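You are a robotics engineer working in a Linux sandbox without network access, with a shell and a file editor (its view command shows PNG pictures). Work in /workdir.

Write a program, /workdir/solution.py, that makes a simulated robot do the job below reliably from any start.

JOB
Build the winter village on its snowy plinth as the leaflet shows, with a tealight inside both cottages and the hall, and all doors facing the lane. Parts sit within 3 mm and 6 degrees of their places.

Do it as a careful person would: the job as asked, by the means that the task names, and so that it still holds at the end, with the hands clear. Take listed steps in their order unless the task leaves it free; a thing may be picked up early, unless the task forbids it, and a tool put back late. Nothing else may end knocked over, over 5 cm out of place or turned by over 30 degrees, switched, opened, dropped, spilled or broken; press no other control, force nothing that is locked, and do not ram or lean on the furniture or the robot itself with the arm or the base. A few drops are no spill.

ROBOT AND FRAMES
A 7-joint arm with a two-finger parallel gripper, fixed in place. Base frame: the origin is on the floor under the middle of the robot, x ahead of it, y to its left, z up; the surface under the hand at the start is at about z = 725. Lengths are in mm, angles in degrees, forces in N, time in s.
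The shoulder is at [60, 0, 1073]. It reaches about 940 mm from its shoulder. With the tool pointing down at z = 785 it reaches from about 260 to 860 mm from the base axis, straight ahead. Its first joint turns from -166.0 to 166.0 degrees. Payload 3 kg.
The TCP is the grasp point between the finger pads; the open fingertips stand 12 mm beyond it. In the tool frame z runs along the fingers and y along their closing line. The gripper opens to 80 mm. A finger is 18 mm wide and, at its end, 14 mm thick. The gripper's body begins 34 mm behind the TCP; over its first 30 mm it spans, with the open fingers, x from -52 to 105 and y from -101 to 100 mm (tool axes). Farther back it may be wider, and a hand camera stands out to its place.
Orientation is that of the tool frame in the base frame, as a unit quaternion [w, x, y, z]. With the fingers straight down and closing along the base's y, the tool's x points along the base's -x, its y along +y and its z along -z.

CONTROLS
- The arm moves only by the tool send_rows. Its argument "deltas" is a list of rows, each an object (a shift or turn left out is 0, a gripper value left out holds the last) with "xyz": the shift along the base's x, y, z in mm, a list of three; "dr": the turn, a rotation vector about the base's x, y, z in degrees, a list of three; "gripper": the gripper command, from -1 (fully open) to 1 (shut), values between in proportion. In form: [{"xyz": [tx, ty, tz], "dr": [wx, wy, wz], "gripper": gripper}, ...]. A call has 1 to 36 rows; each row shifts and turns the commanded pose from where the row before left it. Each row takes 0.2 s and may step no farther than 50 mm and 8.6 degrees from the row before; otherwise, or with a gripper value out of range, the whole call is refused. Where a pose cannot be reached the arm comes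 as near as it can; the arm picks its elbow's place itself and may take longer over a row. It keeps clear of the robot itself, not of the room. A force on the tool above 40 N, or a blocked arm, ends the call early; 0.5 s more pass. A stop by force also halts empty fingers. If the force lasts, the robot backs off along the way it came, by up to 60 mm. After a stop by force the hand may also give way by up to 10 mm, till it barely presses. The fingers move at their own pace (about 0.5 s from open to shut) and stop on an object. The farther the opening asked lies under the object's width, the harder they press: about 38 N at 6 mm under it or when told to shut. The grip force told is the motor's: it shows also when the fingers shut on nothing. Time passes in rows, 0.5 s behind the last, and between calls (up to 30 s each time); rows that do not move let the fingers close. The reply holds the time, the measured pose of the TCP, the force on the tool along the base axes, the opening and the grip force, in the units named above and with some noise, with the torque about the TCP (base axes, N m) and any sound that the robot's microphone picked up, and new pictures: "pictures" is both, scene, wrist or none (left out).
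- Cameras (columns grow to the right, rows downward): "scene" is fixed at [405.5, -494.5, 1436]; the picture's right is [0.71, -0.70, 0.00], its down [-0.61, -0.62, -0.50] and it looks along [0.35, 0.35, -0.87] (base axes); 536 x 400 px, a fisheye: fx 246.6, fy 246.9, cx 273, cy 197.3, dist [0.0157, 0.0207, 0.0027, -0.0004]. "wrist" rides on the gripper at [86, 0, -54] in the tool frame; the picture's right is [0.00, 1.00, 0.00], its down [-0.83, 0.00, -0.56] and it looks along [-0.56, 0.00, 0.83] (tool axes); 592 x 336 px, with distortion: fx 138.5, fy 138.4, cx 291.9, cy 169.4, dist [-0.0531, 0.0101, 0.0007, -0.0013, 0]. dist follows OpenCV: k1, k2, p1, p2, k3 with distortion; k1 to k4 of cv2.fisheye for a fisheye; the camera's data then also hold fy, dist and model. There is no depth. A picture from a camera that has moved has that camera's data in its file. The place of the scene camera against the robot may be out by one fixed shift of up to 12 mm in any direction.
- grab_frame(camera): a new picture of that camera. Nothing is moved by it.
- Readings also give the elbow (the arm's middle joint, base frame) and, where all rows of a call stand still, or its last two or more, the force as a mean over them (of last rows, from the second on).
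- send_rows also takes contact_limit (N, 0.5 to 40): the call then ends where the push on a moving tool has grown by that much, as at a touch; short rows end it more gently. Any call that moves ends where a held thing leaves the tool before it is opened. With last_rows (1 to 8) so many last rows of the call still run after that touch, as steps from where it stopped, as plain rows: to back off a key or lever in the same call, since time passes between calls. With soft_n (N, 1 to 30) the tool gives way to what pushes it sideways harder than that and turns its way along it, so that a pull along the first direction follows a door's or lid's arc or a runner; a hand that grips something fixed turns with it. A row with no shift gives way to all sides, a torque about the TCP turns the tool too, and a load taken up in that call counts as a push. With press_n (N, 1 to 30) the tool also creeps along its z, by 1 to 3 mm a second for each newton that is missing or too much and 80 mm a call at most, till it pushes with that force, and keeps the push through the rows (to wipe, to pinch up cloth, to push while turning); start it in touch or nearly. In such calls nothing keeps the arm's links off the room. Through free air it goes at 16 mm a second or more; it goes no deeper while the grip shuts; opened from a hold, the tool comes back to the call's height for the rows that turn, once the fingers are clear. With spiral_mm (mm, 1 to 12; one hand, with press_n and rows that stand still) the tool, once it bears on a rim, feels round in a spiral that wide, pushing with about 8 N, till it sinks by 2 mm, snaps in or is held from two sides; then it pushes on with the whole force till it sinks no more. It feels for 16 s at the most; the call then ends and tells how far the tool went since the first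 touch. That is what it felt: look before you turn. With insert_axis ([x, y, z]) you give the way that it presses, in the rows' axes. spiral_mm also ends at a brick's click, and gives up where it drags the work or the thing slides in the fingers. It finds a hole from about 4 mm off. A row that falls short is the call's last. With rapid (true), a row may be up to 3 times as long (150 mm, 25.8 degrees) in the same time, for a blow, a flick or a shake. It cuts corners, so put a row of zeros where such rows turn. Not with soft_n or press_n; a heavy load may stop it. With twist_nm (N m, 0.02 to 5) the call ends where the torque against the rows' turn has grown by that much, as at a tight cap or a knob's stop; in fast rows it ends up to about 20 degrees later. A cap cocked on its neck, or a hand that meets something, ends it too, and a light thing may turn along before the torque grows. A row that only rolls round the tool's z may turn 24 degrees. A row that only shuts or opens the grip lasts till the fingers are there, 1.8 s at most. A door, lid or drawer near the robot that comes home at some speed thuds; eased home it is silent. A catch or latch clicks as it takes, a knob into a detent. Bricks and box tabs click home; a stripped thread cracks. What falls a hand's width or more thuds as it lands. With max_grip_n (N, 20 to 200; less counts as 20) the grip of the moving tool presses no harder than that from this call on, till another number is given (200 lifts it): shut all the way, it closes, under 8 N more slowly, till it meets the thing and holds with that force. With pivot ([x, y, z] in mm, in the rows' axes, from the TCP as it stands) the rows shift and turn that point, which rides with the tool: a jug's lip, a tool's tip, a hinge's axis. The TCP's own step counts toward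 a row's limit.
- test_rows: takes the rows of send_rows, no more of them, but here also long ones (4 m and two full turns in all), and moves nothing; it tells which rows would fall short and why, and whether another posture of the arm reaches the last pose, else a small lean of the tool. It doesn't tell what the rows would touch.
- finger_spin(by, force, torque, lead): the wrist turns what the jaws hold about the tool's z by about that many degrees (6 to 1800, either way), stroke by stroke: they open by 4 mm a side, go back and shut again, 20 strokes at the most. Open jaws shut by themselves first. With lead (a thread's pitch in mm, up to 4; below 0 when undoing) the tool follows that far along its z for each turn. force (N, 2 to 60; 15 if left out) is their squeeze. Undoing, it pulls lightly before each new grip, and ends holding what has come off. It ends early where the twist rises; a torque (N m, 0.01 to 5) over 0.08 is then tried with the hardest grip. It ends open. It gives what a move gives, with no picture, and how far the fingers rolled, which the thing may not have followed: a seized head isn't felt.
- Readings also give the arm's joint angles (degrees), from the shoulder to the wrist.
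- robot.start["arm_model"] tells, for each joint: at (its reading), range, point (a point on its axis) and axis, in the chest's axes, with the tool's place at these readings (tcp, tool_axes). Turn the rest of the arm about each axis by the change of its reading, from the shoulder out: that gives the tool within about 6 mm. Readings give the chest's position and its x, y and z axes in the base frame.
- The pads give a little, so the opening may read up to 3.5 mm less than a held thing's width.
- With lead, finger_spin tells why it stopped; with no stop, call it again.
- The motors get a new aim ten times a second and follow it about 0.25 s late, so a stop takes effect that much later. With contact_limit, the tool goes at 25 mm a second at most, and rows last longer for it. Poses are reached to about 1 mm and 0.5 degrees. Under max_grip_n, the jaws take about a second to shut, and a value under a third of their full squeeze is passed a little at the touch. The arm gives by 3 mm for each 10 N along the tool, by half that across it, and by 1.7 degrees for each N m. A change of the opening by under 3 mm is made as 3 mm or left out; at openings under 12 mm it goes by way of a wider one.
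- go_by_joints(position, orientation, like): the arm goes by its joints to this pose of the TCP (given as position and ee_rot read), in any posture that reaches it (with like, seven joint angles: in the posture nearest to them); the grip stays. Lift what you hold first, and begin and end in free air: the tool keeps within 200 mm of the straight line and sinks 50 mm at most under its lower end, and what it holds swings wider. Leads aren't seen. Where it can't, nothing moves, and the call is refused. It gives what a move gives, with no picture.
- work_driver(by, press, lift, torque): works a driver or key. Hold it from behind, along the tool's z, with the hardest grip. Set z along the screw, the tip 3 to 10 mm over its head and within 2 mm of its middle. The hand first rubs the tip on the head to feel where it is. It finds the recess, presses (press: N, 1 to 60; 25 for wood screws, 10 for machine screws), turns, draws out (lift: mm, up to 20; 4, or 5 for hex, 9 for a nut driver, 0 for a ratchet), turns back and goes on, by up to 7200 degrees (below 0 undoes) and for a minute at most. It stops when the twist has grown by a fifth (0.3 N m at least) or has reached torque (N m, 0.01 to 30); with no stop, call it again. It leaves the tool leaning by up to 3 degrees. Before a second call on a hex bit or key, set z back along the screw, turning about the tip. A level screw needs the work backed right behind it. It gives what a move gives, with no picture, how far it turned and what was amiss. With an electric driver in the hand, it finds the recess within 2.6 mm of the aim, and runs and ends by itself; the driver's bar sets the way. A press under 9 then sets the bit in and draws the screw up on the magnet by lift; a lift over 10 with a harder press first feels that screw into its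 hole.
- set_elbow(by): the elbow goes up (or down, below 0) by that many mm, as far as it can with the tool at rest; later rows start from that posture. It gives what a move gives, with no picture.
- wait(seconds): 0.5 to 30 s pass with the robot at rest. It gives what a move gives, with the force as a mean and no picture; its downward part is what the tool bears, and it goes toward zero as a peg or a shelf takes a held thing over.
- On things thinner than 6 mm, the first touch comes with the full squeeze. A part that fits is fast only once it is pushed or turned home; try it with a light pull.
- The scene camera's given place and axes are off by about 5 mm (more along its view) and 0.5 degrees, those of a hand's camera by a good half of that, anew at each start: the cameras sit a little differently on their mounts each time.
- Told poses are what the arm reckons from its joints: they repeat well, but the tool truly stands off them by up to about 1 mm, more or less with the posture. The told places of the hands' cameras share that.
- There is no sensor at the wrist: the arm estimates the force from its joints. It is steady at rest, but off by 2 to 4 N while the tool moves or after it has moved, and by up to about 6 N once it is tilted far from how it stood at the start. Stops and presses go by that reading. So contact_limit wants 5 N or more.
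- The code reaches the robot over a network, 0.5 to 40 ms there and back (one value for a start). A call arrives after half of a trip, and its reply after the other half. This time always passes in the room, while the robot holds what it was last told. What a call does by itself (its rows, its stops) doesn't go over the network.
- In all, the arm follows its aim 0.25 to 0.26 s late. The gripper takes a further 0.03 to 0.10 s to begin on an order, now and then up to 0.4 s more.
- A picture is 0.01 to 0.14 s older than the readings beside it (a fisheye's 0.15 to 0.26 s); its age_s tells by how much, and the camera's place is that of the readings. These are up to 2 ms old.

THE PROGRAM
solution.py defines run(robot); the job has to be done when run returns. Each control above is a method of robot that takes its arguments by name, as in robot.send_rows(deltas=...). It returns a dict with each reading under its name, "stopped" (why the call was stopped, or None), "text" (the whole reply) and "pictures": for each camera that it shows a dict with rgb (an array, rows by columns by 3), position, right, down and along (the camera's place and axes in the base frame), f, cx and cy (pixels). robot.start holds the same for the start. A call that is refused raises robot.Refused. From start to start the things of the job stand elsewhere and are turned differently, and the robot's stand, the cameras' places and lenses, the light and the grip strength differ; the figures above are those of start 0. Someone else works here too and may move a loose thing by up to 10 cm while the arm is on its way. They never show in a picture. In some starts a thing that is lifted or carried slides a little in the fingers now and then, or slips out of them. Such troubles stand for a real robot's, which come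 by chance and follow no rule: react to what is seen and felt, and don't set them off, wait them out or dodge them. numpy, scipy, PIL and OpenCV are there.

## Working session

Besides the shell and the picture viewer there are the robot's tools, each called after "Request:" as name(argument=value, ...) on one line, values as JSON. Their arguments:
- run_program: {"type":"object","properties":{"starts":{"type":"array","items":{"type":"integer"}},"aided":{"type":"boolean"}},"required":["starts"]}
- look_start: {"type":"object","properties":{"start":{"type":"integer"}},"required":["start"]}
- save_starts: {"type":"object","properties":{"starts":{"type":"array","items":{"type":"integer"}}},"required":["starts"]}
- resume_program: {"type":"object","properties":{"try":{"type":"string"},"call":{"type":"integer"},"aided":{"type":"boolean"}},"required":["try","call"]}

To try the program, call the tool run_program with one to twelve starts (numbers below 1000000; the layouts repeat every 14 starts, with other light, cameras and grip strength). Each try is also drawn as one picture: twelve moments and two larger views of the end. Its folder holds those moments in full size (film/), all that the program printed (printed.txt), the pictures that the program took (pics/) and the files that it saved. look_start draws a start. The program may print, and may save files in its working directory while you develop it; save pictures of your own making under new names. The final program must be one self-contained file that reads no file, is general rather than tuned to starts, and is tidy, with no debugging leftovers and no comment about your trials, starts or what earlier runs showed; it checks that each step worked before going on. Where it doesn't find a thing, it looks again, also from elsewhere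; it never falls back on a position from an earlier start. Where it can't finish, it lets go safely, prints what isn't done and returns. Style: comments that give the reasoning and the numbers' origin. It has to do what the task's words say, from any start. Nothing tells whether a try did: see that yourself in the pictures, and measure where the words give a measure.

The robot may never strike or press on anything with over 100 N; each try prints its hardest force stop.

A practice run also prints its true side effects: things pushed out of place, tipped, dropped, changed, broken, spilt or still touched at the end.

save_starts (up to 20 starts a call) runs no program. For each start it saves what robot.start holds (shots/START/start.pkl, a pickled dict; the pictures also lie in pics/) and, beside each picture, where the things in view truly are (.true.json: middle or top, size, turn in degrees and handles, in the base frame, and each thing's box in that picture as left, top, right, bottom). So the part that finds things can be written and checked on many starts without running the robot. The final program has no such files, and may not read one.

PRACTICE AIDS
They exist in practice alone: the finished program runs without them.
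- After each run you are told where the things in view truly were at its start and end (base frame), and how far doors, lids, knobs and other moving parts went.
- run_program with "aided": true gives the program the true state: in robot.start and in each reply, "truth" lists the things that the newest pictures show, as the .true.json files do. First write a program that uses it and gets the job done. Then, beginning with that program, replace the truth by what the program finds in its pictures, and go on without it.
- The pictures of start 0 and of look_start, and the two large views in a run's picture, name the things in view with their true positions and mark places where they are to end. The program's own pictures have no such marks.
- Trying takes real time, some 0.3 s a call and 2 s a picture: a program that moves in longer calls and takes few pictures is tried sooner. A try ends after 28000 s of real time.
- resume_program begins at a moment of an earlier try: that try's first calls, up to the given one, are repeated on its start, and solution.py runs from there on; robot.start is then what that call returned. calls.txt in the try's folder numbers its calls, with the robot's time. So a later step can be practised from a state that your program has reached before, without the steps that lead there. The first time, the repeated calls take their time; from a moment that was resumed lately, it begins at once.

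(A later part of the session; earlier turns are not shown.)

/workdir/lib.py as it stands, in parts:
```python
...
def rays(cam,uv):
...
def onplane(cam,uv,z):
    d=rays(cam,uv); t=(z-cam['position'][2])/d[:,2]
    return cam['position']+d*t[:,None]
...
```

View /workdir/v/s4_wrist.png

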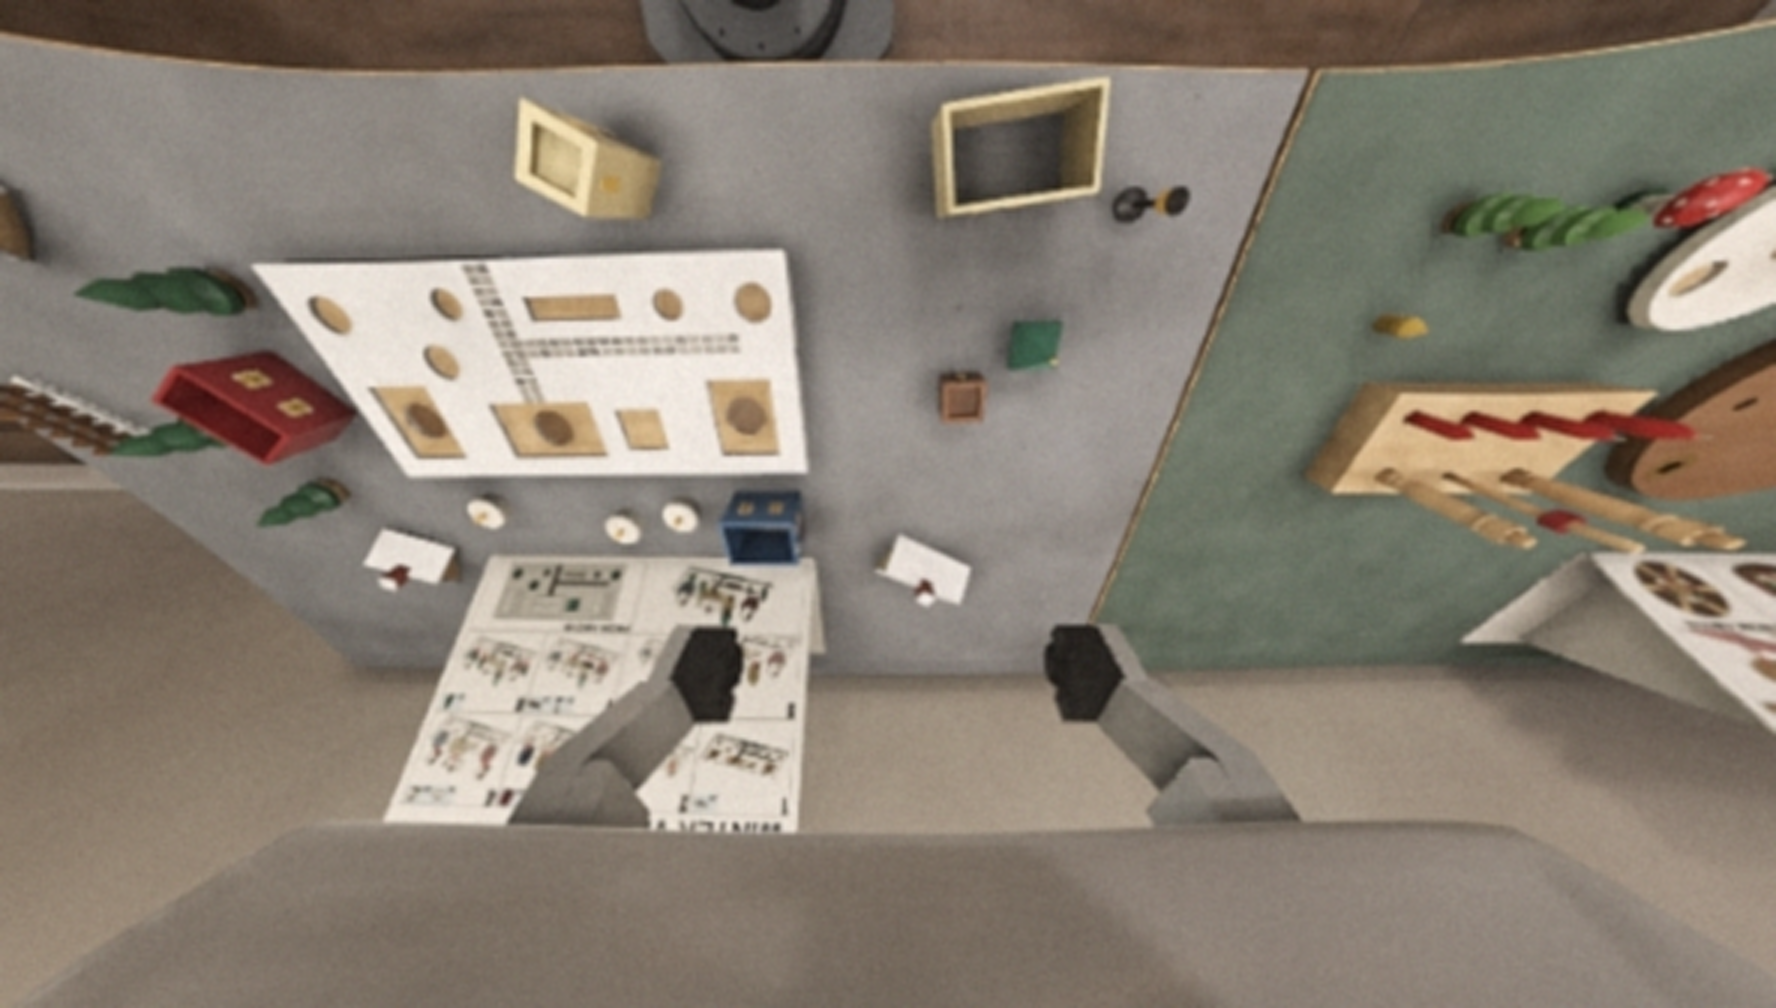

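View /workdir/v/s4_scene.png

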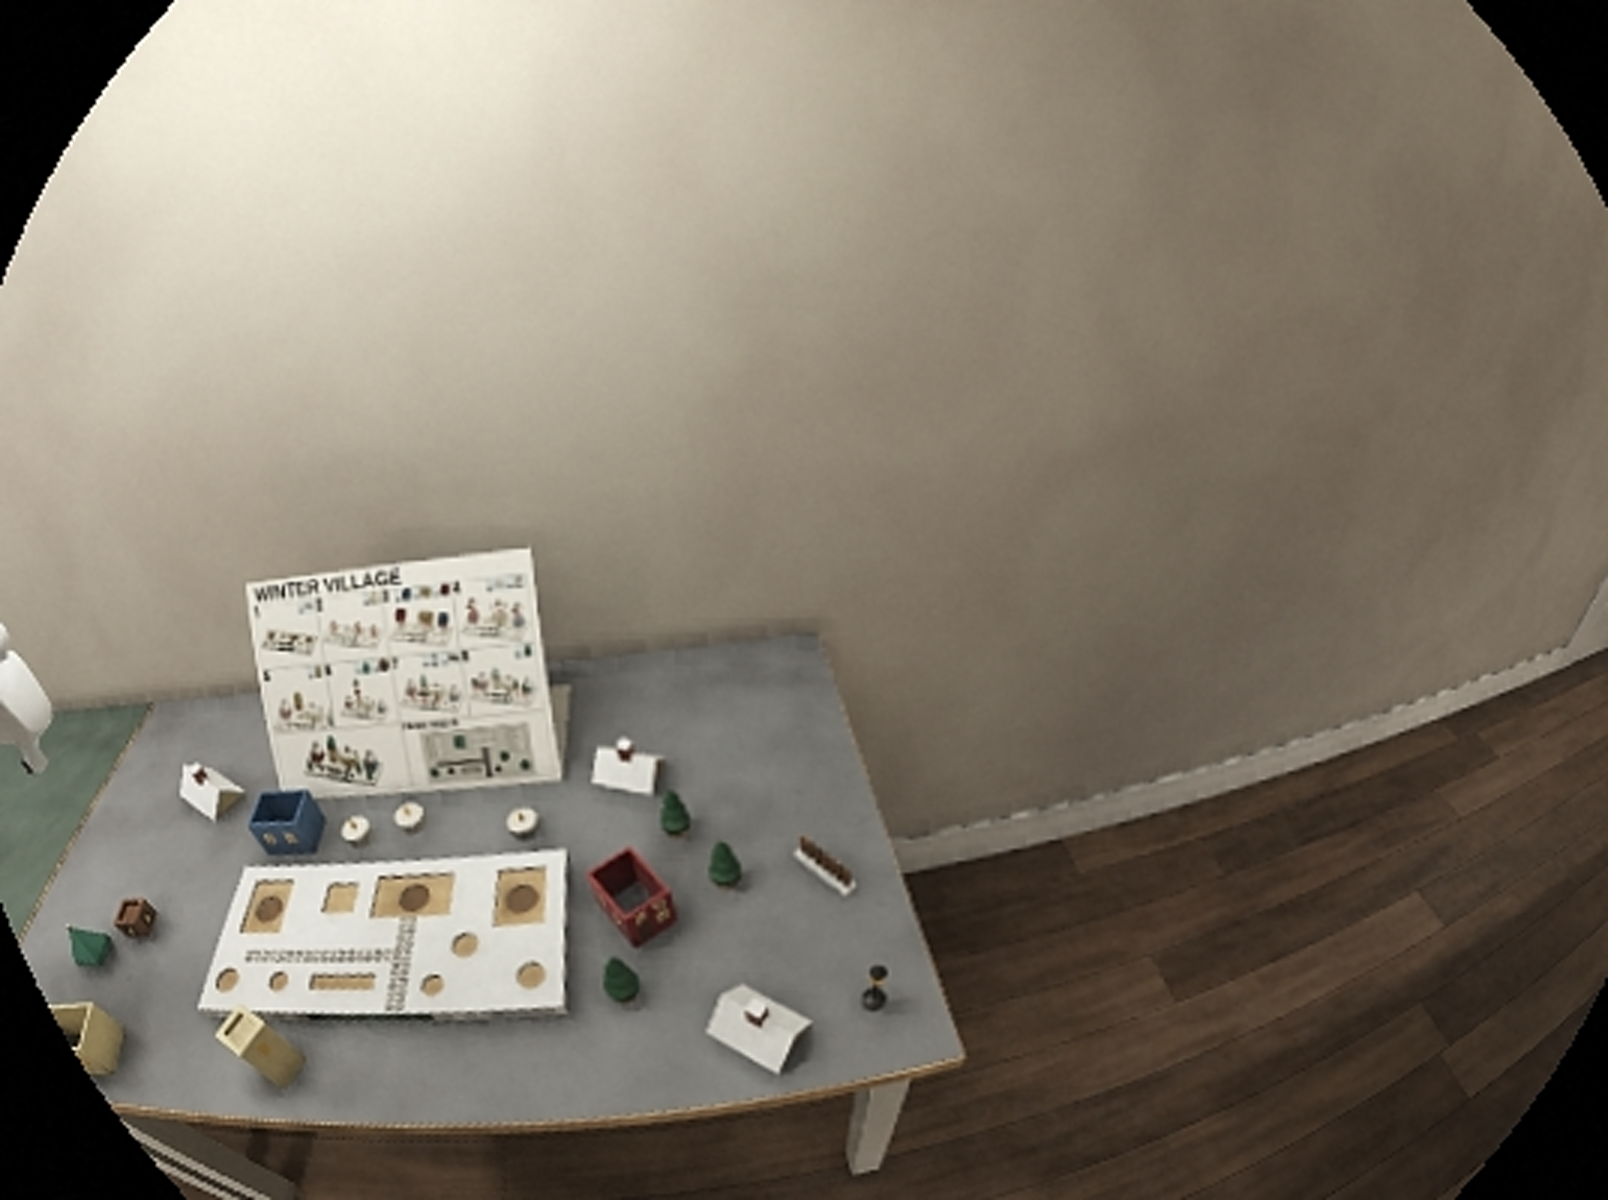

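```bash
cd /workdir; python3 - <<'E'
from lib import *
d=pickle.load(open('/workdir/shots/4/start.pkl','rb'))
S=d['pictures']['scene'];W=d['pictures']['wrist']
f=lambda p:(np.array(p,float)-1)/3
print(onplane(S,f([[283,800],[560,780]]),725), onplane(W,f([[493,557],[815,558]]),725))
for p in [[247,583],[530,547]]:
    r=rays(S,f([p]))[0]
    for x in (780,800,830,860,890): print(S['position']+r*(x-S['position'][0])/r[0])
for p in [[385,822],[797,830]]:
    r=rays(W,f([p]))[0]
    for x in (780,800,830,860,890): print('w',W['position']+r*(x-W['position'][0])/r[0])
print(onplane(S,f([[965,1055],[820,632],[152,705]]),725), onplane(W,f([[1315,70],[1090,620],[700,65]]),725))
E
```

```text
[[ 731.88973551  127.78740549  725.        ]
 [ 727.87442256 -294.04033066  725.        ]] [[ 743.83295009 -301.56406369  725.        ]
 [ 743.30770874  119.45351828  725.        ]]
[ 780.           41.65777508 1046.95386053]
[ 800.           56.82872351 1035.97835838]
[ 830.           79.58514616 1019.51510517]
[ 860.          102.34156881 1003.05185195]
[890.         125.09799146 986.58859873]
[ 780.         -324.82821662 1042.88472378]
[ 800.         -319.87290558 1031.79579622]
[ 830.         -312.43993903 1015.16240488]
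[ 860.         -305.00697248  998.52901354]
[ 890.         -297.57400592  981.8956222 ]
w [ 780.         -193.49150929 1003.7415111 ]
w [ 800.         -214.09792139  997.62232963]
w [ 830.         -245.00753954  988.44355742]
w [ 860.         -275.91715769  979.26478522]
w [ 890.         -306.82677584  970.08601301]
w [ 780.          135.49507844 1001.90409182]
w [800.         132.24943614 995.68794891]
w [830.         127.38097269 986.36373454]
w [860.         122.51250924 977.03952017]
w [890.         117.64404579 967.7153058 ]
[[ 284.35077474 -691.11247415  725.        ]
 [ 972.98857152 -691.15234525  725.        ]
 [ 977.056696    521.39272339  725.        ]] [[298.30104585 503.80652888 725.        ]
 [862.12510398 502.88544038 725.        ]
 [299.44869724  76.10729863 725.        ]]
```

```bash
cd /workdir; cat > exp_head.py <<'E'
import numpy as np, cv2, pickle, json
from scipy.spatial.transform import Rotation as Rot
def quat2R(q):
    return Rot.from_quat([q[1],q[2],q[3],q[0]]).as_matrix()
def Rz(a):
    a=np.radians(a);c,s=np.cos(a),np.sin(a);return np.array([[c,-s,0],[s,c,0],[0,0,1.]])
def Ry(a):
    a=np.radians(a);c,s=np.cos(a),np.sin(a);return np.array([[c,0,s],[0,1,0],[-s,0,c]])
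DOWN=np.diag([-1.,1,-1])
def toolR(yaw,pitch=0):
    return Rz(yaw)@Ry(-pitch)@DOWN
CAMP=np.array([86.,0,-54])
class A:
    def __init__(s,robot):
        s.r=robot; s.last=robot.start; s.p=np.array(s.last['position']); s.R=quat2R(s.last['ee_rot']); s.log=[]
    def go(s,p,R,pic=None,step=40,g=None,**kw):
        p=np.array(p,float)
        rv=Rot.from_matrix(R@s.R.T).as_rotvec(degrees=True); d=p-s.p
        n=int(max(1,np.ceil(np.linalg.norm(d)/step),np.ceil(np.linalg.norm(rv)/8)))
        rows=[{'xyz':(d/n).tolist(),'dr':(rv/n).tolist()} for i in range(n)]
        if g is not None: rows[0]['gripper']=g
        if pic: rows+= [{},{}]
        while rows:
            k=dict(kw)
            if pic and len(rows)<=36: k['pictures']=pic
            r=s.r.send_rows(deltas=rows[:36],**k); rows=rows[36:]
        s.p=p;s.R=R;s.last=r
        print('go',p.round(1),np.array(r['position'])-p,Rot.from_matrix(quat2R(r['ee_rot'])@R.T).as_rotvec(degrees=True).round(2),r['stopped'],r['wrist_force'],r['joint angles'])
        if pic: s.log.append(r)
        return r
    def cam(s,c,yaw,pitch,**k):
        R=toolR(yaw,pitch); return s.go(np.array(c)-R@CAMP,R,pic='wrist',**k)
    def save(s,name='log.pkl'):
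        pickle.dump(s.log,open(name,'wb'))
E
cat exp_head.py > solution.py; cat >> solution.py <<'E'
def run(robot):
    a=A(robot)
    print(robot.start.keys())
    n=np.array([np.cos(np.radians(23)),0,-np.sin(np.radians(23))]); up=np.array([n[2]*-1,0,n[0]])
    B=np.array([740.,0,725])
    r=a.cam(B+up*150-n*260+[0,-90,0],0,33)
    print(r['text']); print([t['name'] for t in r['truth']])
    for h in (235,150,80):
        for y in ((68,-38,-143,-248) if h!=150 else (-248,-143,-38,68)):
            a.cam(B+up*h-n*135+[0,y,0],0,33)
    a.cam(B+up*150-n*260+[0,-90,0],0,33)
    for c in [(500,-100,1100),(500,-100,960),(500,-250,900),(500,-100,900),(500,50,900),(450,-480,1000),(450,300,1000)]:
        r=a.cam(c,0,-20)
        print([(t['name'],t['centre'],t['size']) for t in r['truth']])
    a.save()
E
```

```text
(no output)
```

Request:
run_program(starts=[4], aided=true)

```text
start 4: the program ran to its end; ended at 42 s after 21 calls; force stops 0; side effects: none; picture: runs/003_start4/film.png
truly, at the start (base frame, mm): snowy plinth middle [511.0, -100.0, 736.0], turned -90.0 degrees; battery tealight middle [688.0, -105.0, 743.0], turned 36.0 degrees; red cottage middle [528.0, -398.0, 756.0], turned -58.0 degrees; short snowy roof middle [739.0, -398.0, 754.0], turned 158.0 degrees; battery tealight middle [670.0, -31.0, 743.0], turned 10.0 degrees; cream church hall middle [353.0, 286.0, 756.0], turned -82.0 degrees; long snowy roof middle [757.0, 248.0, 755.0], turned 60.0 degrees; battery tealight middle [664.0, -261.0, 743.0], turned 118.0 degrees; blue cottage middle [675.0, 69.0, 756.0], turned -180.0 degrees; short snowy roof middle [368.0, -510.0, 754.0], turned 138.0 degrees; cream church tower middle [359.0, 1.0, 769.0], turned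 -119.0 degrees; brown belfry middle [530.0, 270.0, 744.0], turned 4.0 degrees; teal spire middle [485.0, 333.0, 756.0], turned 92.0 degrees; green wooden fir middle [431.0, -380.0, 762.0], turned 24.0 degrees; green wooden fir middle [639.0, -452.0, 762.0], turned 144.0 degrees; green wooden fir middle [557.0, -502.0, 762.0], turned -150.0 degrees
truly, at the end (base frame, mm): snowy plinth middle [511.0, -100.0, 736.0], turned -90.0 degrees; battery tealight middle [688.0, -105.0, 743.0], turned 36.0 degrees; red cottage middle [528.0, -398.0, 756.0], turned -58.0 degrees; short snowy roof middle [739.0, -398.0, 754.0], turned 158.0 degrees; battery tealight middle [670.0, -31.0, 743.0], turned 10.0 degrees; cream church hall middle [353.0, 286.0, 756.0], turned -82.0 degrees; long snowy roof middle [757.0, 248.0, 755.0], turned 60.0 degrees; battery tealight middle [664.0, -261.0, 743.0], turned 118.0 degrees; blue cottage middle [675.0, 69.0, 756.0], turned -180.0 degrees; short snowy roof middle [368.0, -510.0, 754.0], turned 138.0 degrees; cream church tower middle [359.0, 1.0, 769.0], turned -119.0 degrees; brown belfry middle [530.0, 270.0, 744.0], turned 4.0 degrees; teal spire middle [485.0, 333.0, 756.0], turned 92.0 degrees; green wooden fir middle [431.0, -380.0, 762.0], turned 24.0 degrees; green wooden fir middle [639.0, -452.0, 762.0], turned 144.0 degrees; green wooden fir middle [557.0, -502.0, 762.0], turned -150.0 degrees
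 36.0, 75.0]), ('green wooden fir', [639.0, -452.0, 762.0], [36.0, 36.0, 75.0]), ('green wooden fir', [557.0, -502.0, 762.0], [36.0, 36.0, 75.0])]
go [ 512.3 -480.   919.8] [-1.44447765 -0.3        -0.64286615] [0.02 0.04 0.11] None [-1.3, -0.3, 1.4] [-30.4, 38.3, -16.4, 85.7, -4.0, 71.7, -43.0]
[('snowy plinth', [511.0, -100.0, 736.0], [440.0, 200.0, 22.0]), ('battery tealight', [688.0, -105.0, 743.0], [38.0, 38.0, 36.0]), ('red cottage', [528.0, -398.0, 756.0], [58.0, 76.0, 62.0]), ('short snowy roof', [739.0, -398.0, 754.0], [64.0, 82.0, 59.0]), ('battery tealight', [670.0, -31.0, 743.0], [38.0, 38.0, 36.0]), ('cream church hall', [353.0, 286.0, 756.0], [100.0, 58.0, 62.0]), ('long snowy roof', [757.0, 248.0, 755.0], [106.0, 64.0, 61.0]), ('battery tealight', [664.0, -261.0, 743.0], [38.0, 38.0, 36.0]), ('blue cottage', [675.0, 69.0, 756.0], [58.0, 76.0, 62.0]), ('short snowy roof', [368.0, -510.0, 754.0], [64.0, 82.0, 59.0]), ('cream church tower', [359.0, 1.0, 769.0], [42.0, 42.0, 88.0]), ('brown belfry', [530.0, 270.0, 744.0], [38.0, 38.0, 39.0]), ('teal spire', [485.0, 333.0, 756.0], [41.0, 41.0, 62.0]), ('green wooden fir', [431.0, -380.0, 762.0], [36.0, 36.0, 75.0]), ('green wooden fir', [639.0, -452.0, 762.0], [36.0, 36.0, 75.0]), ('green wooden fir', [557.0, -502.0, 762.0], [36.0, 36.0, 75.0])]
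go [512.3 300.  919.8] [-1.44447765 -0.1        -0.94286615] [0.04 0.15 0.23] None [-1.1, 1.1, 0.9] [17.7, 19.8, 13.7, 114.0, 6.2, 64.1, 27.6]
[('snowy plinth', [511.0, -100.0, 736.0], [440.0, 200.0, 22.0]), ('battery tealight', [688.0, -105.0, 743.0], [38.0, 38.0, 36.0]), ('red cottage', [528.0, -398.0, 756.0], [58.0, 76.0, 62.0]), ('short snowy roof', [739.0, -398.0, 754.0], [64.0, 82.0, 59.0]), ('battery tealight', [670.0, -31.0, 743.0], [38.0, 38.0, 36.0]), ('cream church hall', [353.0, 286.0, 756.0], [100.0, 58.0, 62.0]), ('long snowy roof', [757.0, 248.0, 755.0], [106.0, 64.0, 61.0]), ('battery tealight', [664.0, -261.0, 743.0], [38.0, 38.0, 36.0]), ('blue cottage', [675.0, 69.0, 756.0], [58.0, 76.0, 62.0]), ('short snowy roof', [368.0, -510.0, 754.0], [64.0, 82.0, 59.0]), ('cream church tower', [359.0, 1.0, 769.0], [42.0, 42.0, 88.0]), ('brown belfry', [530.0, 270.0, 744.0], [38.0, 38.0, 39.0]), ('teal spire', [485.0, 333.0, 756.0], [41.0, 41.0, 62.0]), ('green wooden fir', [431.0, -380.0, 762.0], [36.0, 36.0, 75.0]), ('green wooden fir', [639.0, -452.0, 762.0], [36.0, 36.0, 75.0]), ('green wooden fir', [557.0, -502.0, 762.0], [36.0, 36.0, 75.0])]
```

```bash
cd /workdir; ls runs/003_start4 runs/003_start4/*/ | head -90 | tr '\n' ' '; cut -c1-200 runs/003_start4/printed.txt | head -40; cat runs/003_start4/calls.txt | cut -c1-150| head -5
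```

```text
runs/003_start4: calls.txt film film.png log.pkl pics printed.txt solution.py  runs/003_start4/film/: 00_0s.png 01_6s.png 02_6s.png 03_13s.png 04_19s.png 05_19s.png 06_24s.png 07_24s.png 08_30s.png 09_37s.png 10_37s.png 11_42s.png  runs/003_start4/pics/: 000_scene.json 000_scene.png 000_wrist.json 000_wrist.png 001_wrist.json 001_wrist.png 002_wrist.json 002_wrist.png 003_wrist.json 003_wrist.png 005_wrist.json 005_wrist.png 006_wrist.json 006_wrist.png 007_wrist.json 007_wrist.png 008_wrist.json 008_wrist.png 010_wrist.json 010_wrist.png 011_wrist.json 011_wrist.png 012_wrist.json 012_wrist.png 013_wrist.json 013_wrist.png 015_wrist.json 015_wrist.png 016_wrist.json 016_wrist.png 017_wrist.json 017_wrist.png 019_wrist.json 019_wrist.png 020_wrist.json 020_wrist.png 021_wrist.json 021_wrist.png 023_wrist.json 023_wrist.png 024_wrist.json 024_wrist.png 025_wrist.json 025_wrist.png 027_wrist.json 027_wrist.png dict_keys(['stopped', 'text', 't', 'position', 'ee_rot', 'wrist_force', 'wrist_torque', 'finger_gap', 'finger_force', 'joint angles', 'elbow', 'chest position', 'chest axes', 'truth', 'pictures', 'arm
go [660.8 -90.  966.2] [-0.31458411  0.4        -0.21656777] [-0.08 -0.1  -0.14] None [-2.7, -0.3, 0.6] [-1.3, 11.3, -2.6, 132.8, 40.4, 3.8, -43.2]
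t: 2.8
position: [660.5, -89.6, 966.0]
ee_rot: [0.285, 0.001, 0.959, -0.001]
wrist_force: [-2.7, -0.3, 0.6]
mean force: [-2.54, -0.52, 0.46]
wrist_torque: [-0.22, -0.12, 0.28]
finger_gap: 79.9
finger_force: 0.0
joint angles: [-1.3, 11.3, -2.6, 132.8, 40.4, 3.8, -43.2]
elbow: [202.0, -7.1, 1367.0]
joints allow a turn about the tool's z of: [180.0, -250.0]
chest position: [0.0, 0.0, 1073.1]
chest axes: [[1.0, 0.0, 0.0], [0.0, 1.0, 0.0], [0.0, 0.0, 1.0]]
['snowy plinth', 'battery tealight', 'red cottage', 'short snowy roof', 'battery tealight', 'cream church hall', 'long snowy roof', 'battery tealight', 'blue cottage', 'short snowy roof', 'cream churc
go [809.1  68.  995.6] [-0.28983671  0.4        -0.51808925] [-0.08  0.01 -0.14] None [-3.4, -0.5, -0.6] [25.1, 30.2, -20.9, 102.4, 17.0, 16.9, -4.9]
go [809.1 -38.  995.6] [-0.28983671 -0.3        -0.61808925] [ 0.03 -0.1  -0.11] None [-2.0, -0.2, -0.7] [12.3, 29.1, -15.6, 102.6, 24.1, 17.3, -20.2]
go [ 809.1 -143.   995.6] [-0.48983671  0.1        -0.11808925] [ 0.03 -0.1  -0.11] None [-2.0, 0.6, -0.6] [-1.0, 30.6, -10.4, 98.5, 28.8, 20.6, -32.7]
go [ 809.1 -248.   995.6] [-0.58983671 -0.4        -0.21808925] [ 0.03 -0.1  -0.11] None [-1.8, -0.1, -1.0] [-12.3, 35.2, -7.5, 89.9, 31.7, 26.4, -42.2]
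go [ 775.9 -248.   917.4] [-0.47769079  0.1        -0.67517671] [ 0.  -0.1  0. ] None [-2.0, 1.1, -1.2] [-15.7, 37.1, -2.4, 98.1, 40.3, 16.6, -53.1]
go [ 775.9 -143.   917.4] [-0.67769079  0.6        -0.17517671] [-0.11 -0.1  -0.03] None [-0.8, -0.5, -1.5] [-5.2, 33.2, -3.8, 106.1, 38.4, 10.0, -43.9]
go [775.9 -38.  917.4] [ 0.02230921  0.5        -0.17517671] [-0.11 -0.1  -0.03] None [-1.3, 0.9, -1.7] [9.2, 32.0, -9.7, 109.9, 34.5, 6.4, -30.6]
go [775.9  68.  917.4] [-0.17769079 -0.2        -0.87517671] [-0.08  0.01 -0.14] None [-1.4, -0.8, 1.1] [26.4, 33.8, -19.1, 109.8, 30.0, 6.2, -15.4]
go [748.5  68.  852.9] [-0.7265118  -0.2         0.16016304] [-0.08 -0.1  -0.14] None [-1.7, 2.9, -2.1] [19.1, 37.3, -9.0, 113.9, 32.8, -3.7, -19.8]
go [748.5 -38.  852.9] [-0.3265118  -0.1        -0.43983696] [-0.11 -0.1  -0.03] None [-1.4, 0.8, 0.1] [-3.0, 36.1, 4.0, 114.9, 28.7, -4.6, -29.7]
go [ 748.5 -143.   852.9] [-0.3265118  -0.1        -0.73983696] [ 0.03 -0.1  -0.11] None [-1.6, 0.1, -1.0] [-19.7, 37.9, 11.9, 111.3, 29.8, -1.3, -42.3]
go [ 748.5 -248.   852.9] [-1.1265118   0.         -0.43983696] [-0.08 -0.1  -0.14] None [-0.9, -0.9, -0.5] [-32.1, 41.6, 15.5, 104.3, 26.6, 4.8, -49.1]
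go [660.8 -90.  966.2] [-0.51458411  0.         -0.61656777] [-0.08 -0.1  -0.14] None [-2.9, 0.7, -1.6] [-16.9, 11.2, 11.7, 134.3, 27.7, 2.0, -33.4]
go [ 562.3 -100.  1019.8] [-0.44447765  0.5         0.05713385] [ 0.21 -0.19 -0.15] None [-0.3, -1.0, 1.2] [-7.9, 8.2, -2.3, 113.2, -2.9, 78.1, -8.9]
[('snowy plinth', [511.0, -100.0, 736.0], [440.0, 200.0, 22.0]), ('battery tealight', [688.0, -105.0, 743.0], [38.0, 38.0, 36.0]), ('red cottage', [528.0, -398.0, 756.0], [58.0, 76.0, 62.0]), ('short 
go [ 562.3 -100.   879.8] [-1.14447765 -0.2         0.25713385] [ 0.21 -0.19 -0.15] None [-0.5, 0.7, 2.4] [-5.2, 19.9, -5.2, 119.6, -1.7, 60.1, -9.2]
[('snowy plinth', [511.0, -100.0, 736.0], [440.0, 200.0, 22.0]), ('battery tealight', [688.0, -105.0, 743.0], [38.0, 38.0, 36.0]), ('red cottage', [528.0, -398.0, 756.0], [58.0, 76.0, 62.0]), ('short 
go [ 562.3 -250.   819.8] [-0.54447765  0.1        -0.04286615] [-0.15  0.04 -0.21] None [-1.9, 0.3, -0.3] [-15.0, 33.0, -9.9, 109.5, -3.2, 56.2, -21.7]
[('snowy plinth', [511.0, -100.0, 736.0], [440.0, 200.0, 22.0]), ('battery tealight', [688.0, -105.0, 743.0], [38.0, 38.0, 36.0]), ('red cottage', [528.0, -398.0, 756.0], [58.0, 76.0, 62.0]), ('short 
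go [ 562.3 -100.   819.8] [-0.84447765  0.3        -0.04286615] [-0.25  0.04 -0.07] None [-0.9, 1.0, 1.7] [-5.2, 26.9, -5.1, 119.5, -1.5, 53.3, -8.8]
[('snowy plinth', [511.0, -100.0, 736.0], [440.0, 200.0, 22.0]), ('battery tealight', [688.0, -105.0, 743.0], [38.0, 38.0, 36.0]), ('red cottage', [528.0, -398.0, 756.0], [58.0, 76.0, 62.0]), ('short 
go [562.3  50.  819.8] [-0.74447765  0.8         0.35713385] [0.04 0.04 0.23] None [-1.4, -0.7, 1.9] [4.2, 26.0, 1.1, 120.8, 1.6, 53.1, 3.9]
[('snowy plinth', [511.0, -100.0, 736.0], [440.0, 200.0, 22.0]), ('battery tealight', [688.0, -105.0, 743.0], [38.0, 38.0, 36.0]), ('red cottage', [528.0, -398.0, 756.0], [58.0, 76.0, 62.0]), ('short 
go [ 512.3 -480.   919.8] [-1.44447765 -0.3        -0.64286615] [0.02 0.04 0.11] None [-1.3, -0.3, 1.4] [-30.4, 38.3, -16.4, 85.7, -4.0, 71.7, -43.0]
1 2.8 s send_rows
2 4.9 s send_rows
3 6.5 s send_rows
4 8.0 s send_rows
5 9.6 s send_rows
```

View /workdir/runs/003_start4/film.png

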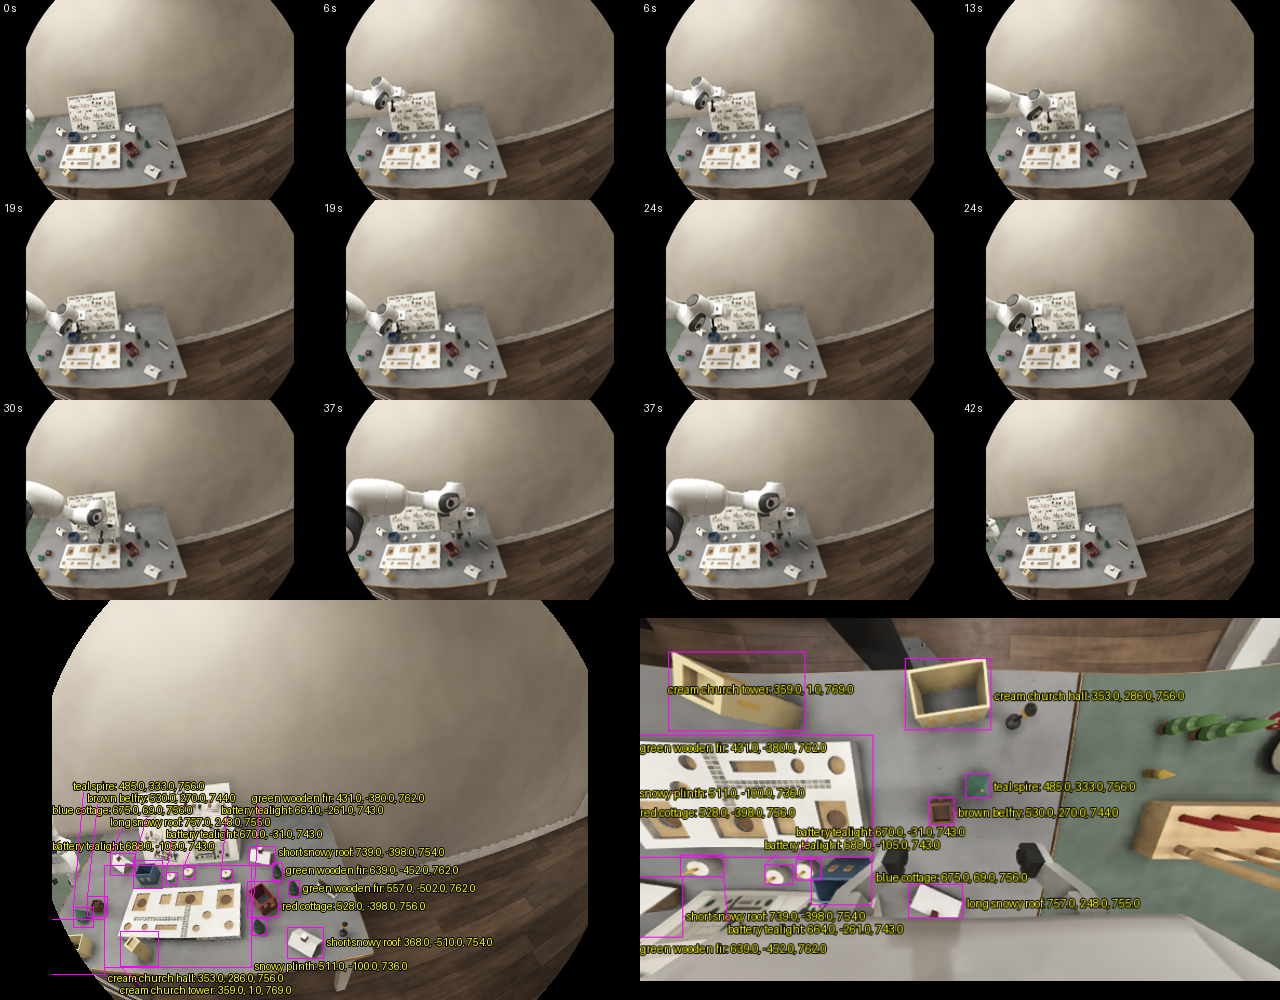

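```bash
cd /workdir; python3 - <<'E'
from lib import *
L=pickle.load(open('runs/003_start4/log.pkl','rb'))
ims=[cv2.resize(L[i]['pictures']['wrist']['rgb'][::-1,::-1,::-1][80:,110:490],None,fx=2.6,fy=2.6,interpolation=cv2.INTER_CUBIC) for i in (1,2,3,4)]
cv2.imwrite('v/a.png',np.vstack([np.hstack(ims[:2]),np.hstack(ims[2:])]))
ims=[cv2.resize(L[i]['pictures']['wrist']['rgb'][::-1,::-1,::-1][80:,110:490],None,fx=2.6,fy=2.6,interpolation=cv2.INTER_CUBIC) for i in (8,6,9,12)]
cv2.imwrite('v/b.png',np.vstack([np.hstack(ims[:2]),np.hstack(ims[2:])]))
E
```

```text
(no output)
```

View /workdir/v/b.png

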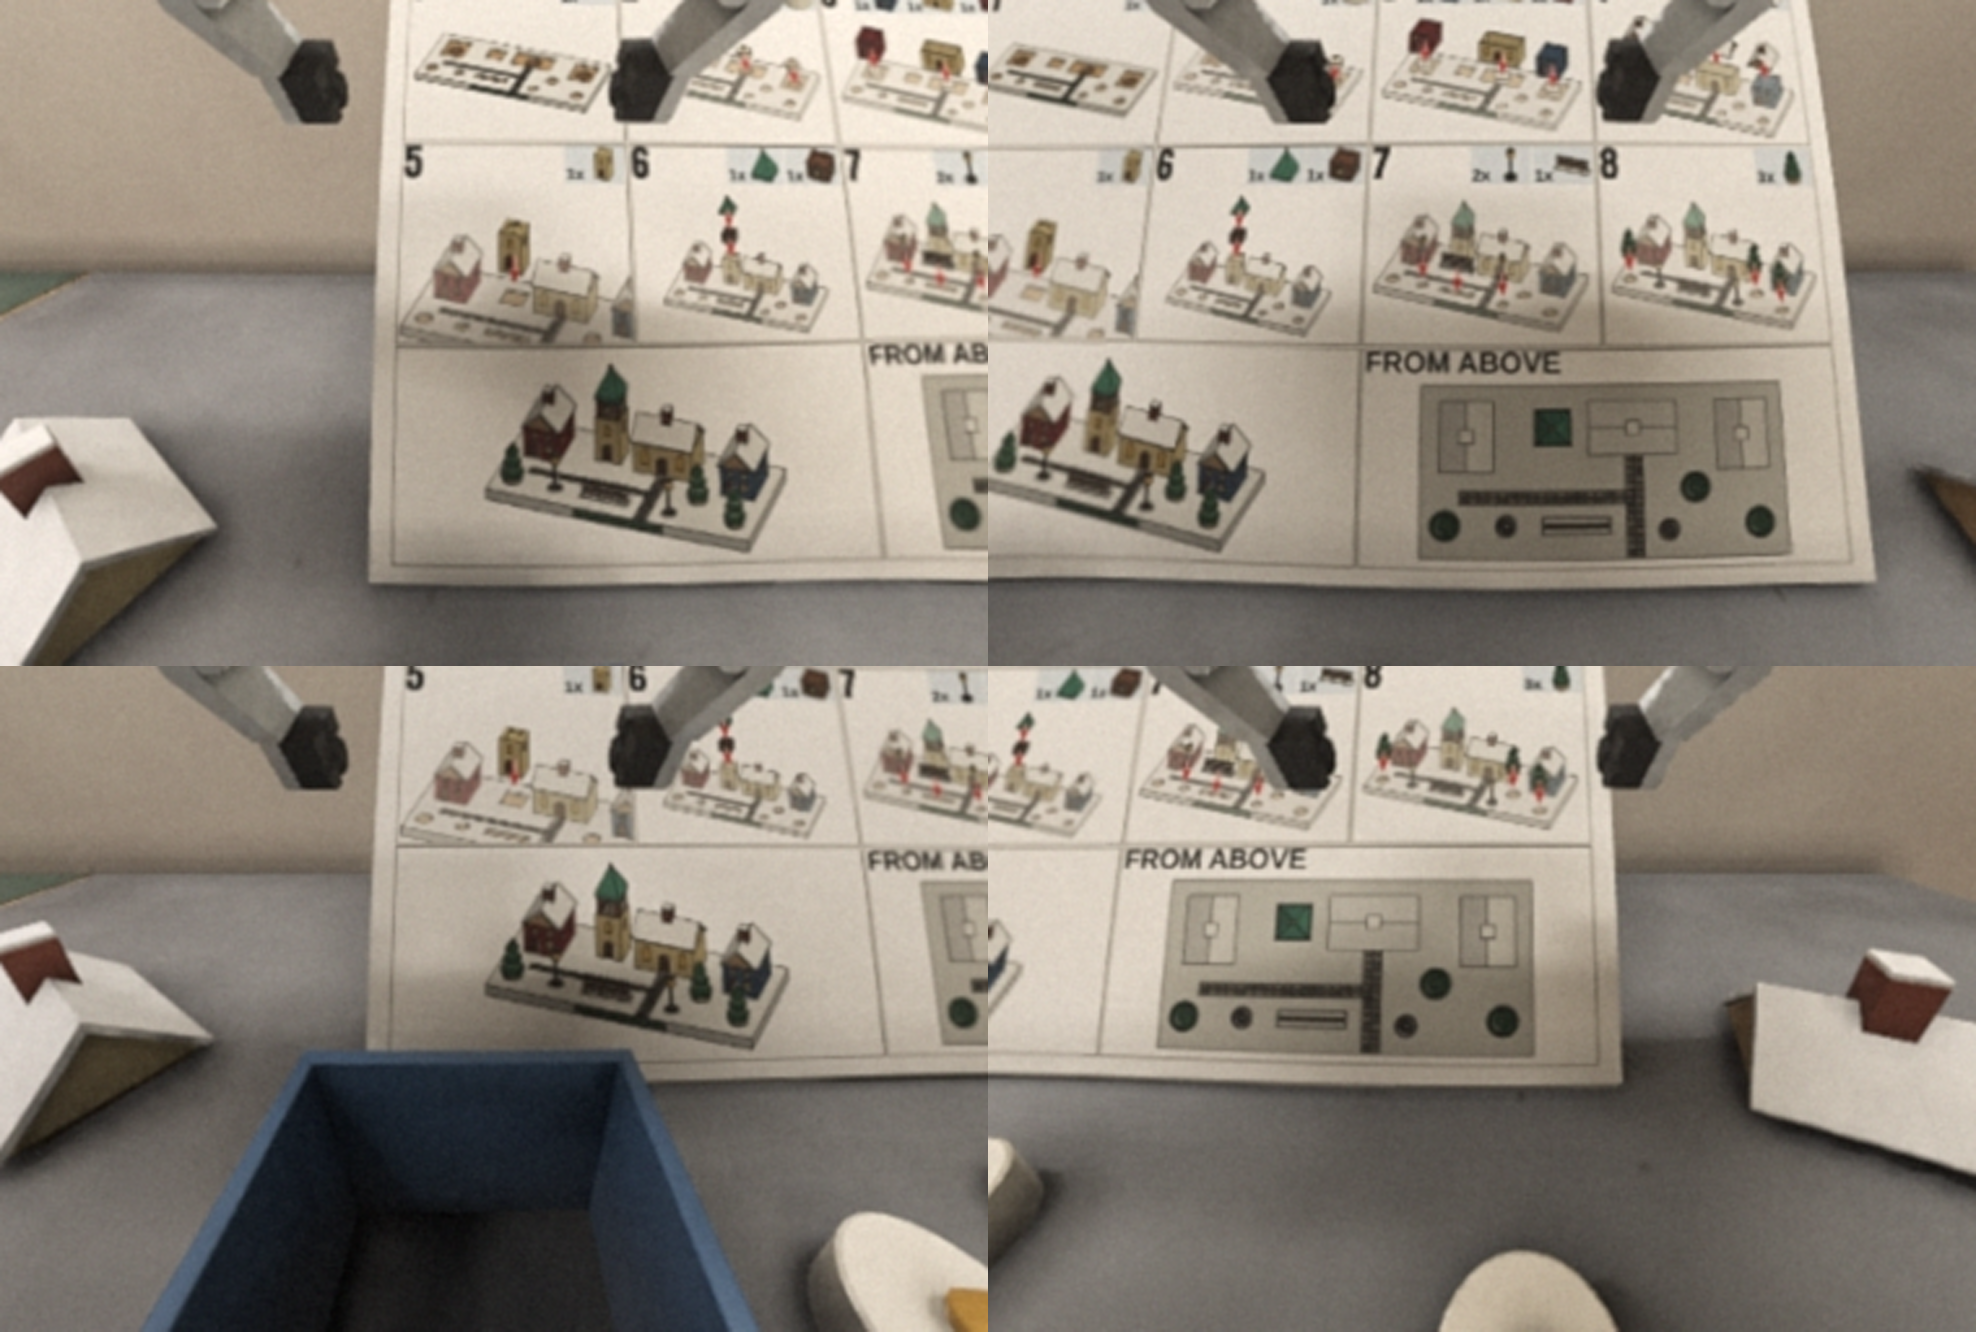

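View /workdir/v/a.png

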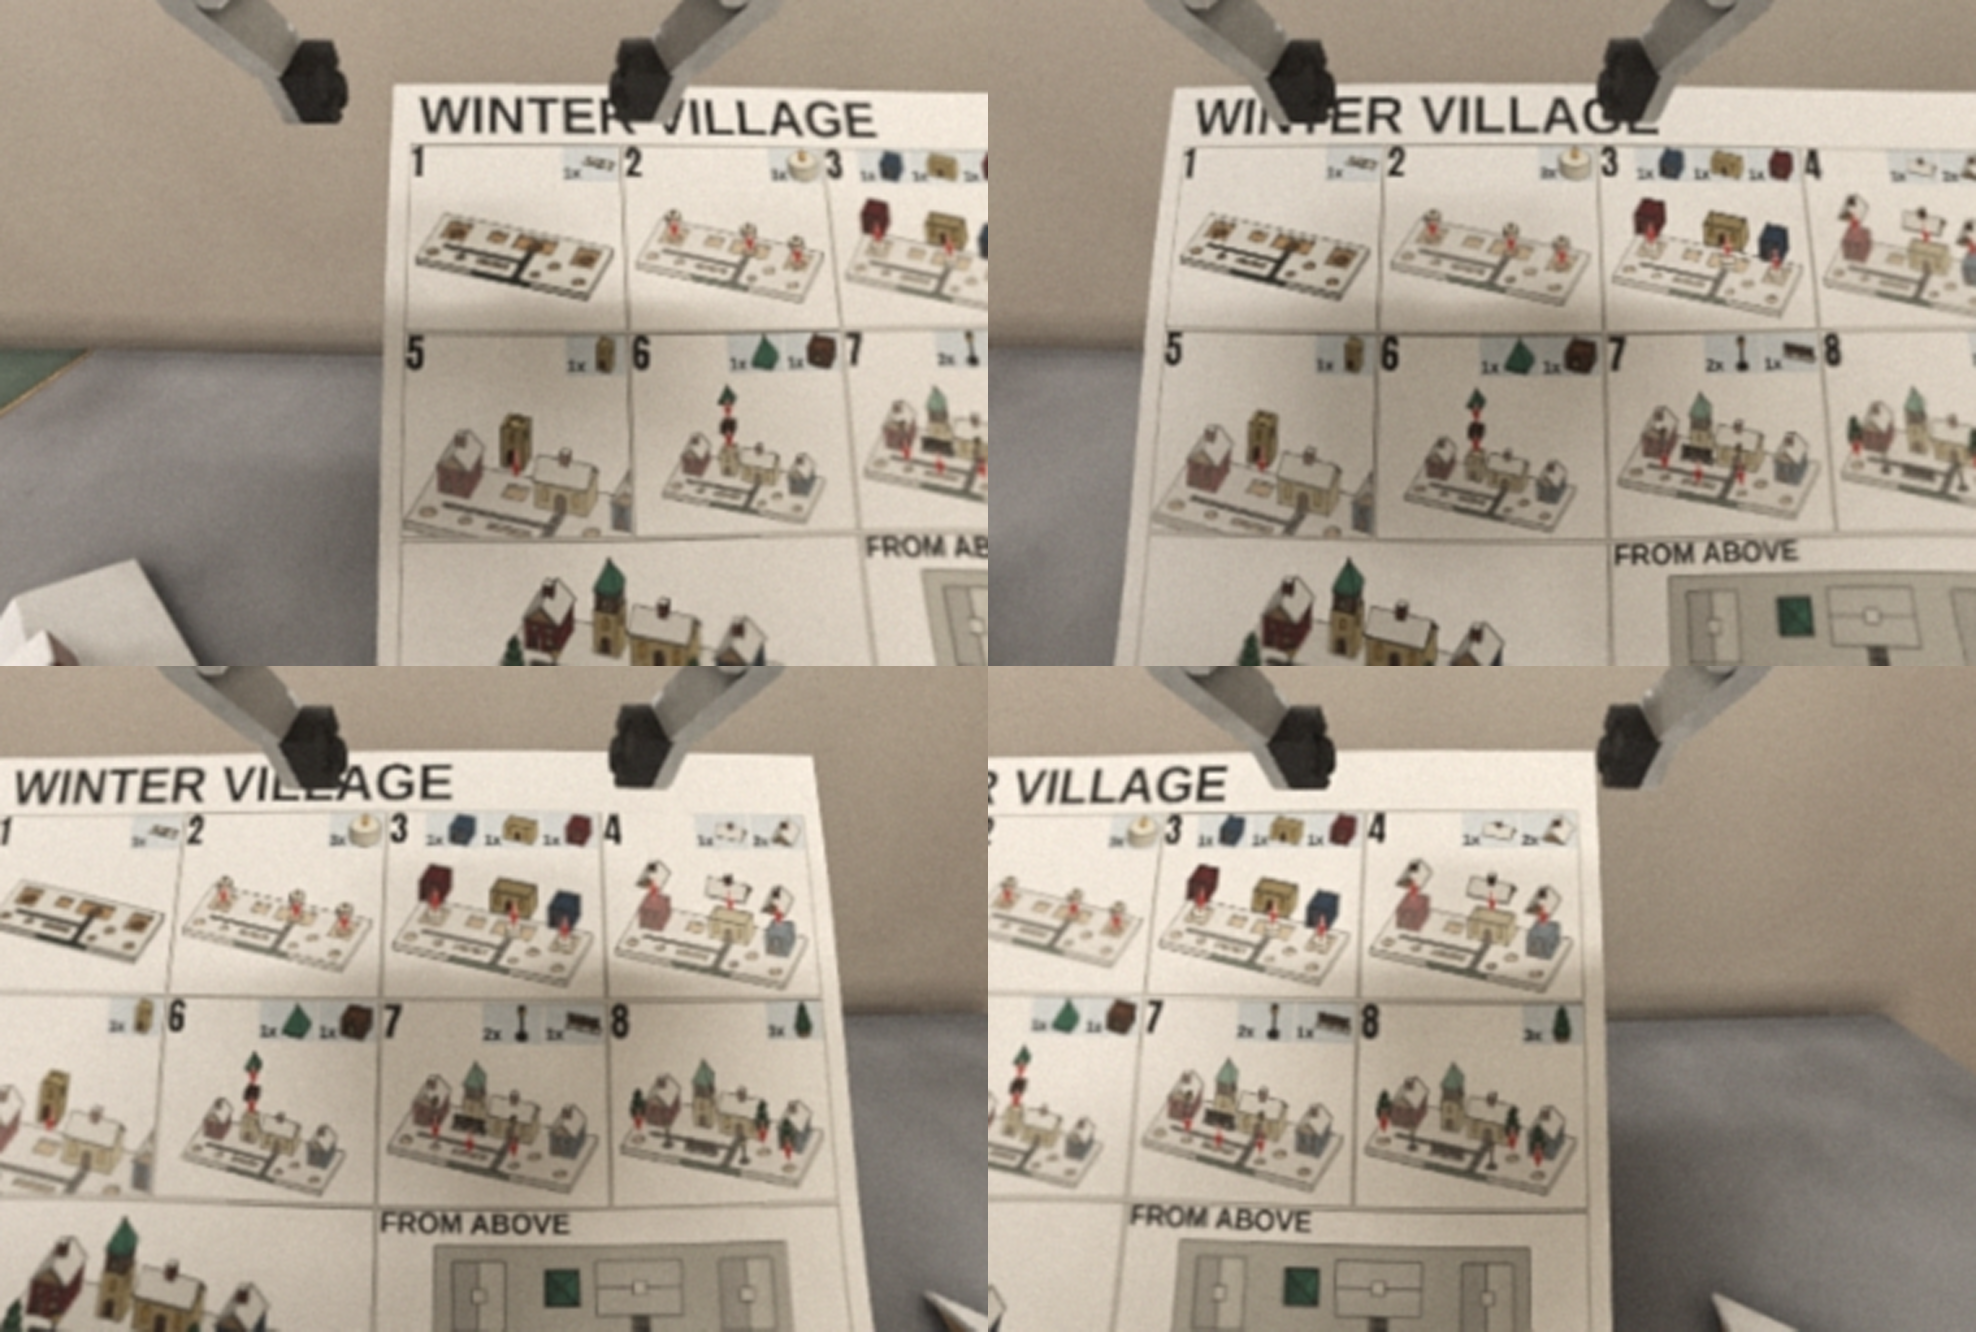

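```bash
cd /workdir; python3 - <<'E'
from lib import *
L=pickle.load(open('runs/003_start4/log.pkl','rb'))
ims=[cv2.resize(L[i]['pictures']['wrist']['rgb'][::-1,::-1,::-1],None,fx=1.6,fy=1.6,interpolation=cv2.INTER_CUBIC) for i in (15,16,17,18,19,20)]
cv2.imwrite('v/c.png',np.vstack([np.hstack(ims[:2]),np.hstack(ims[2:4]),np.hstack(ims[4:])]))
E
```

```text
(no output)
```

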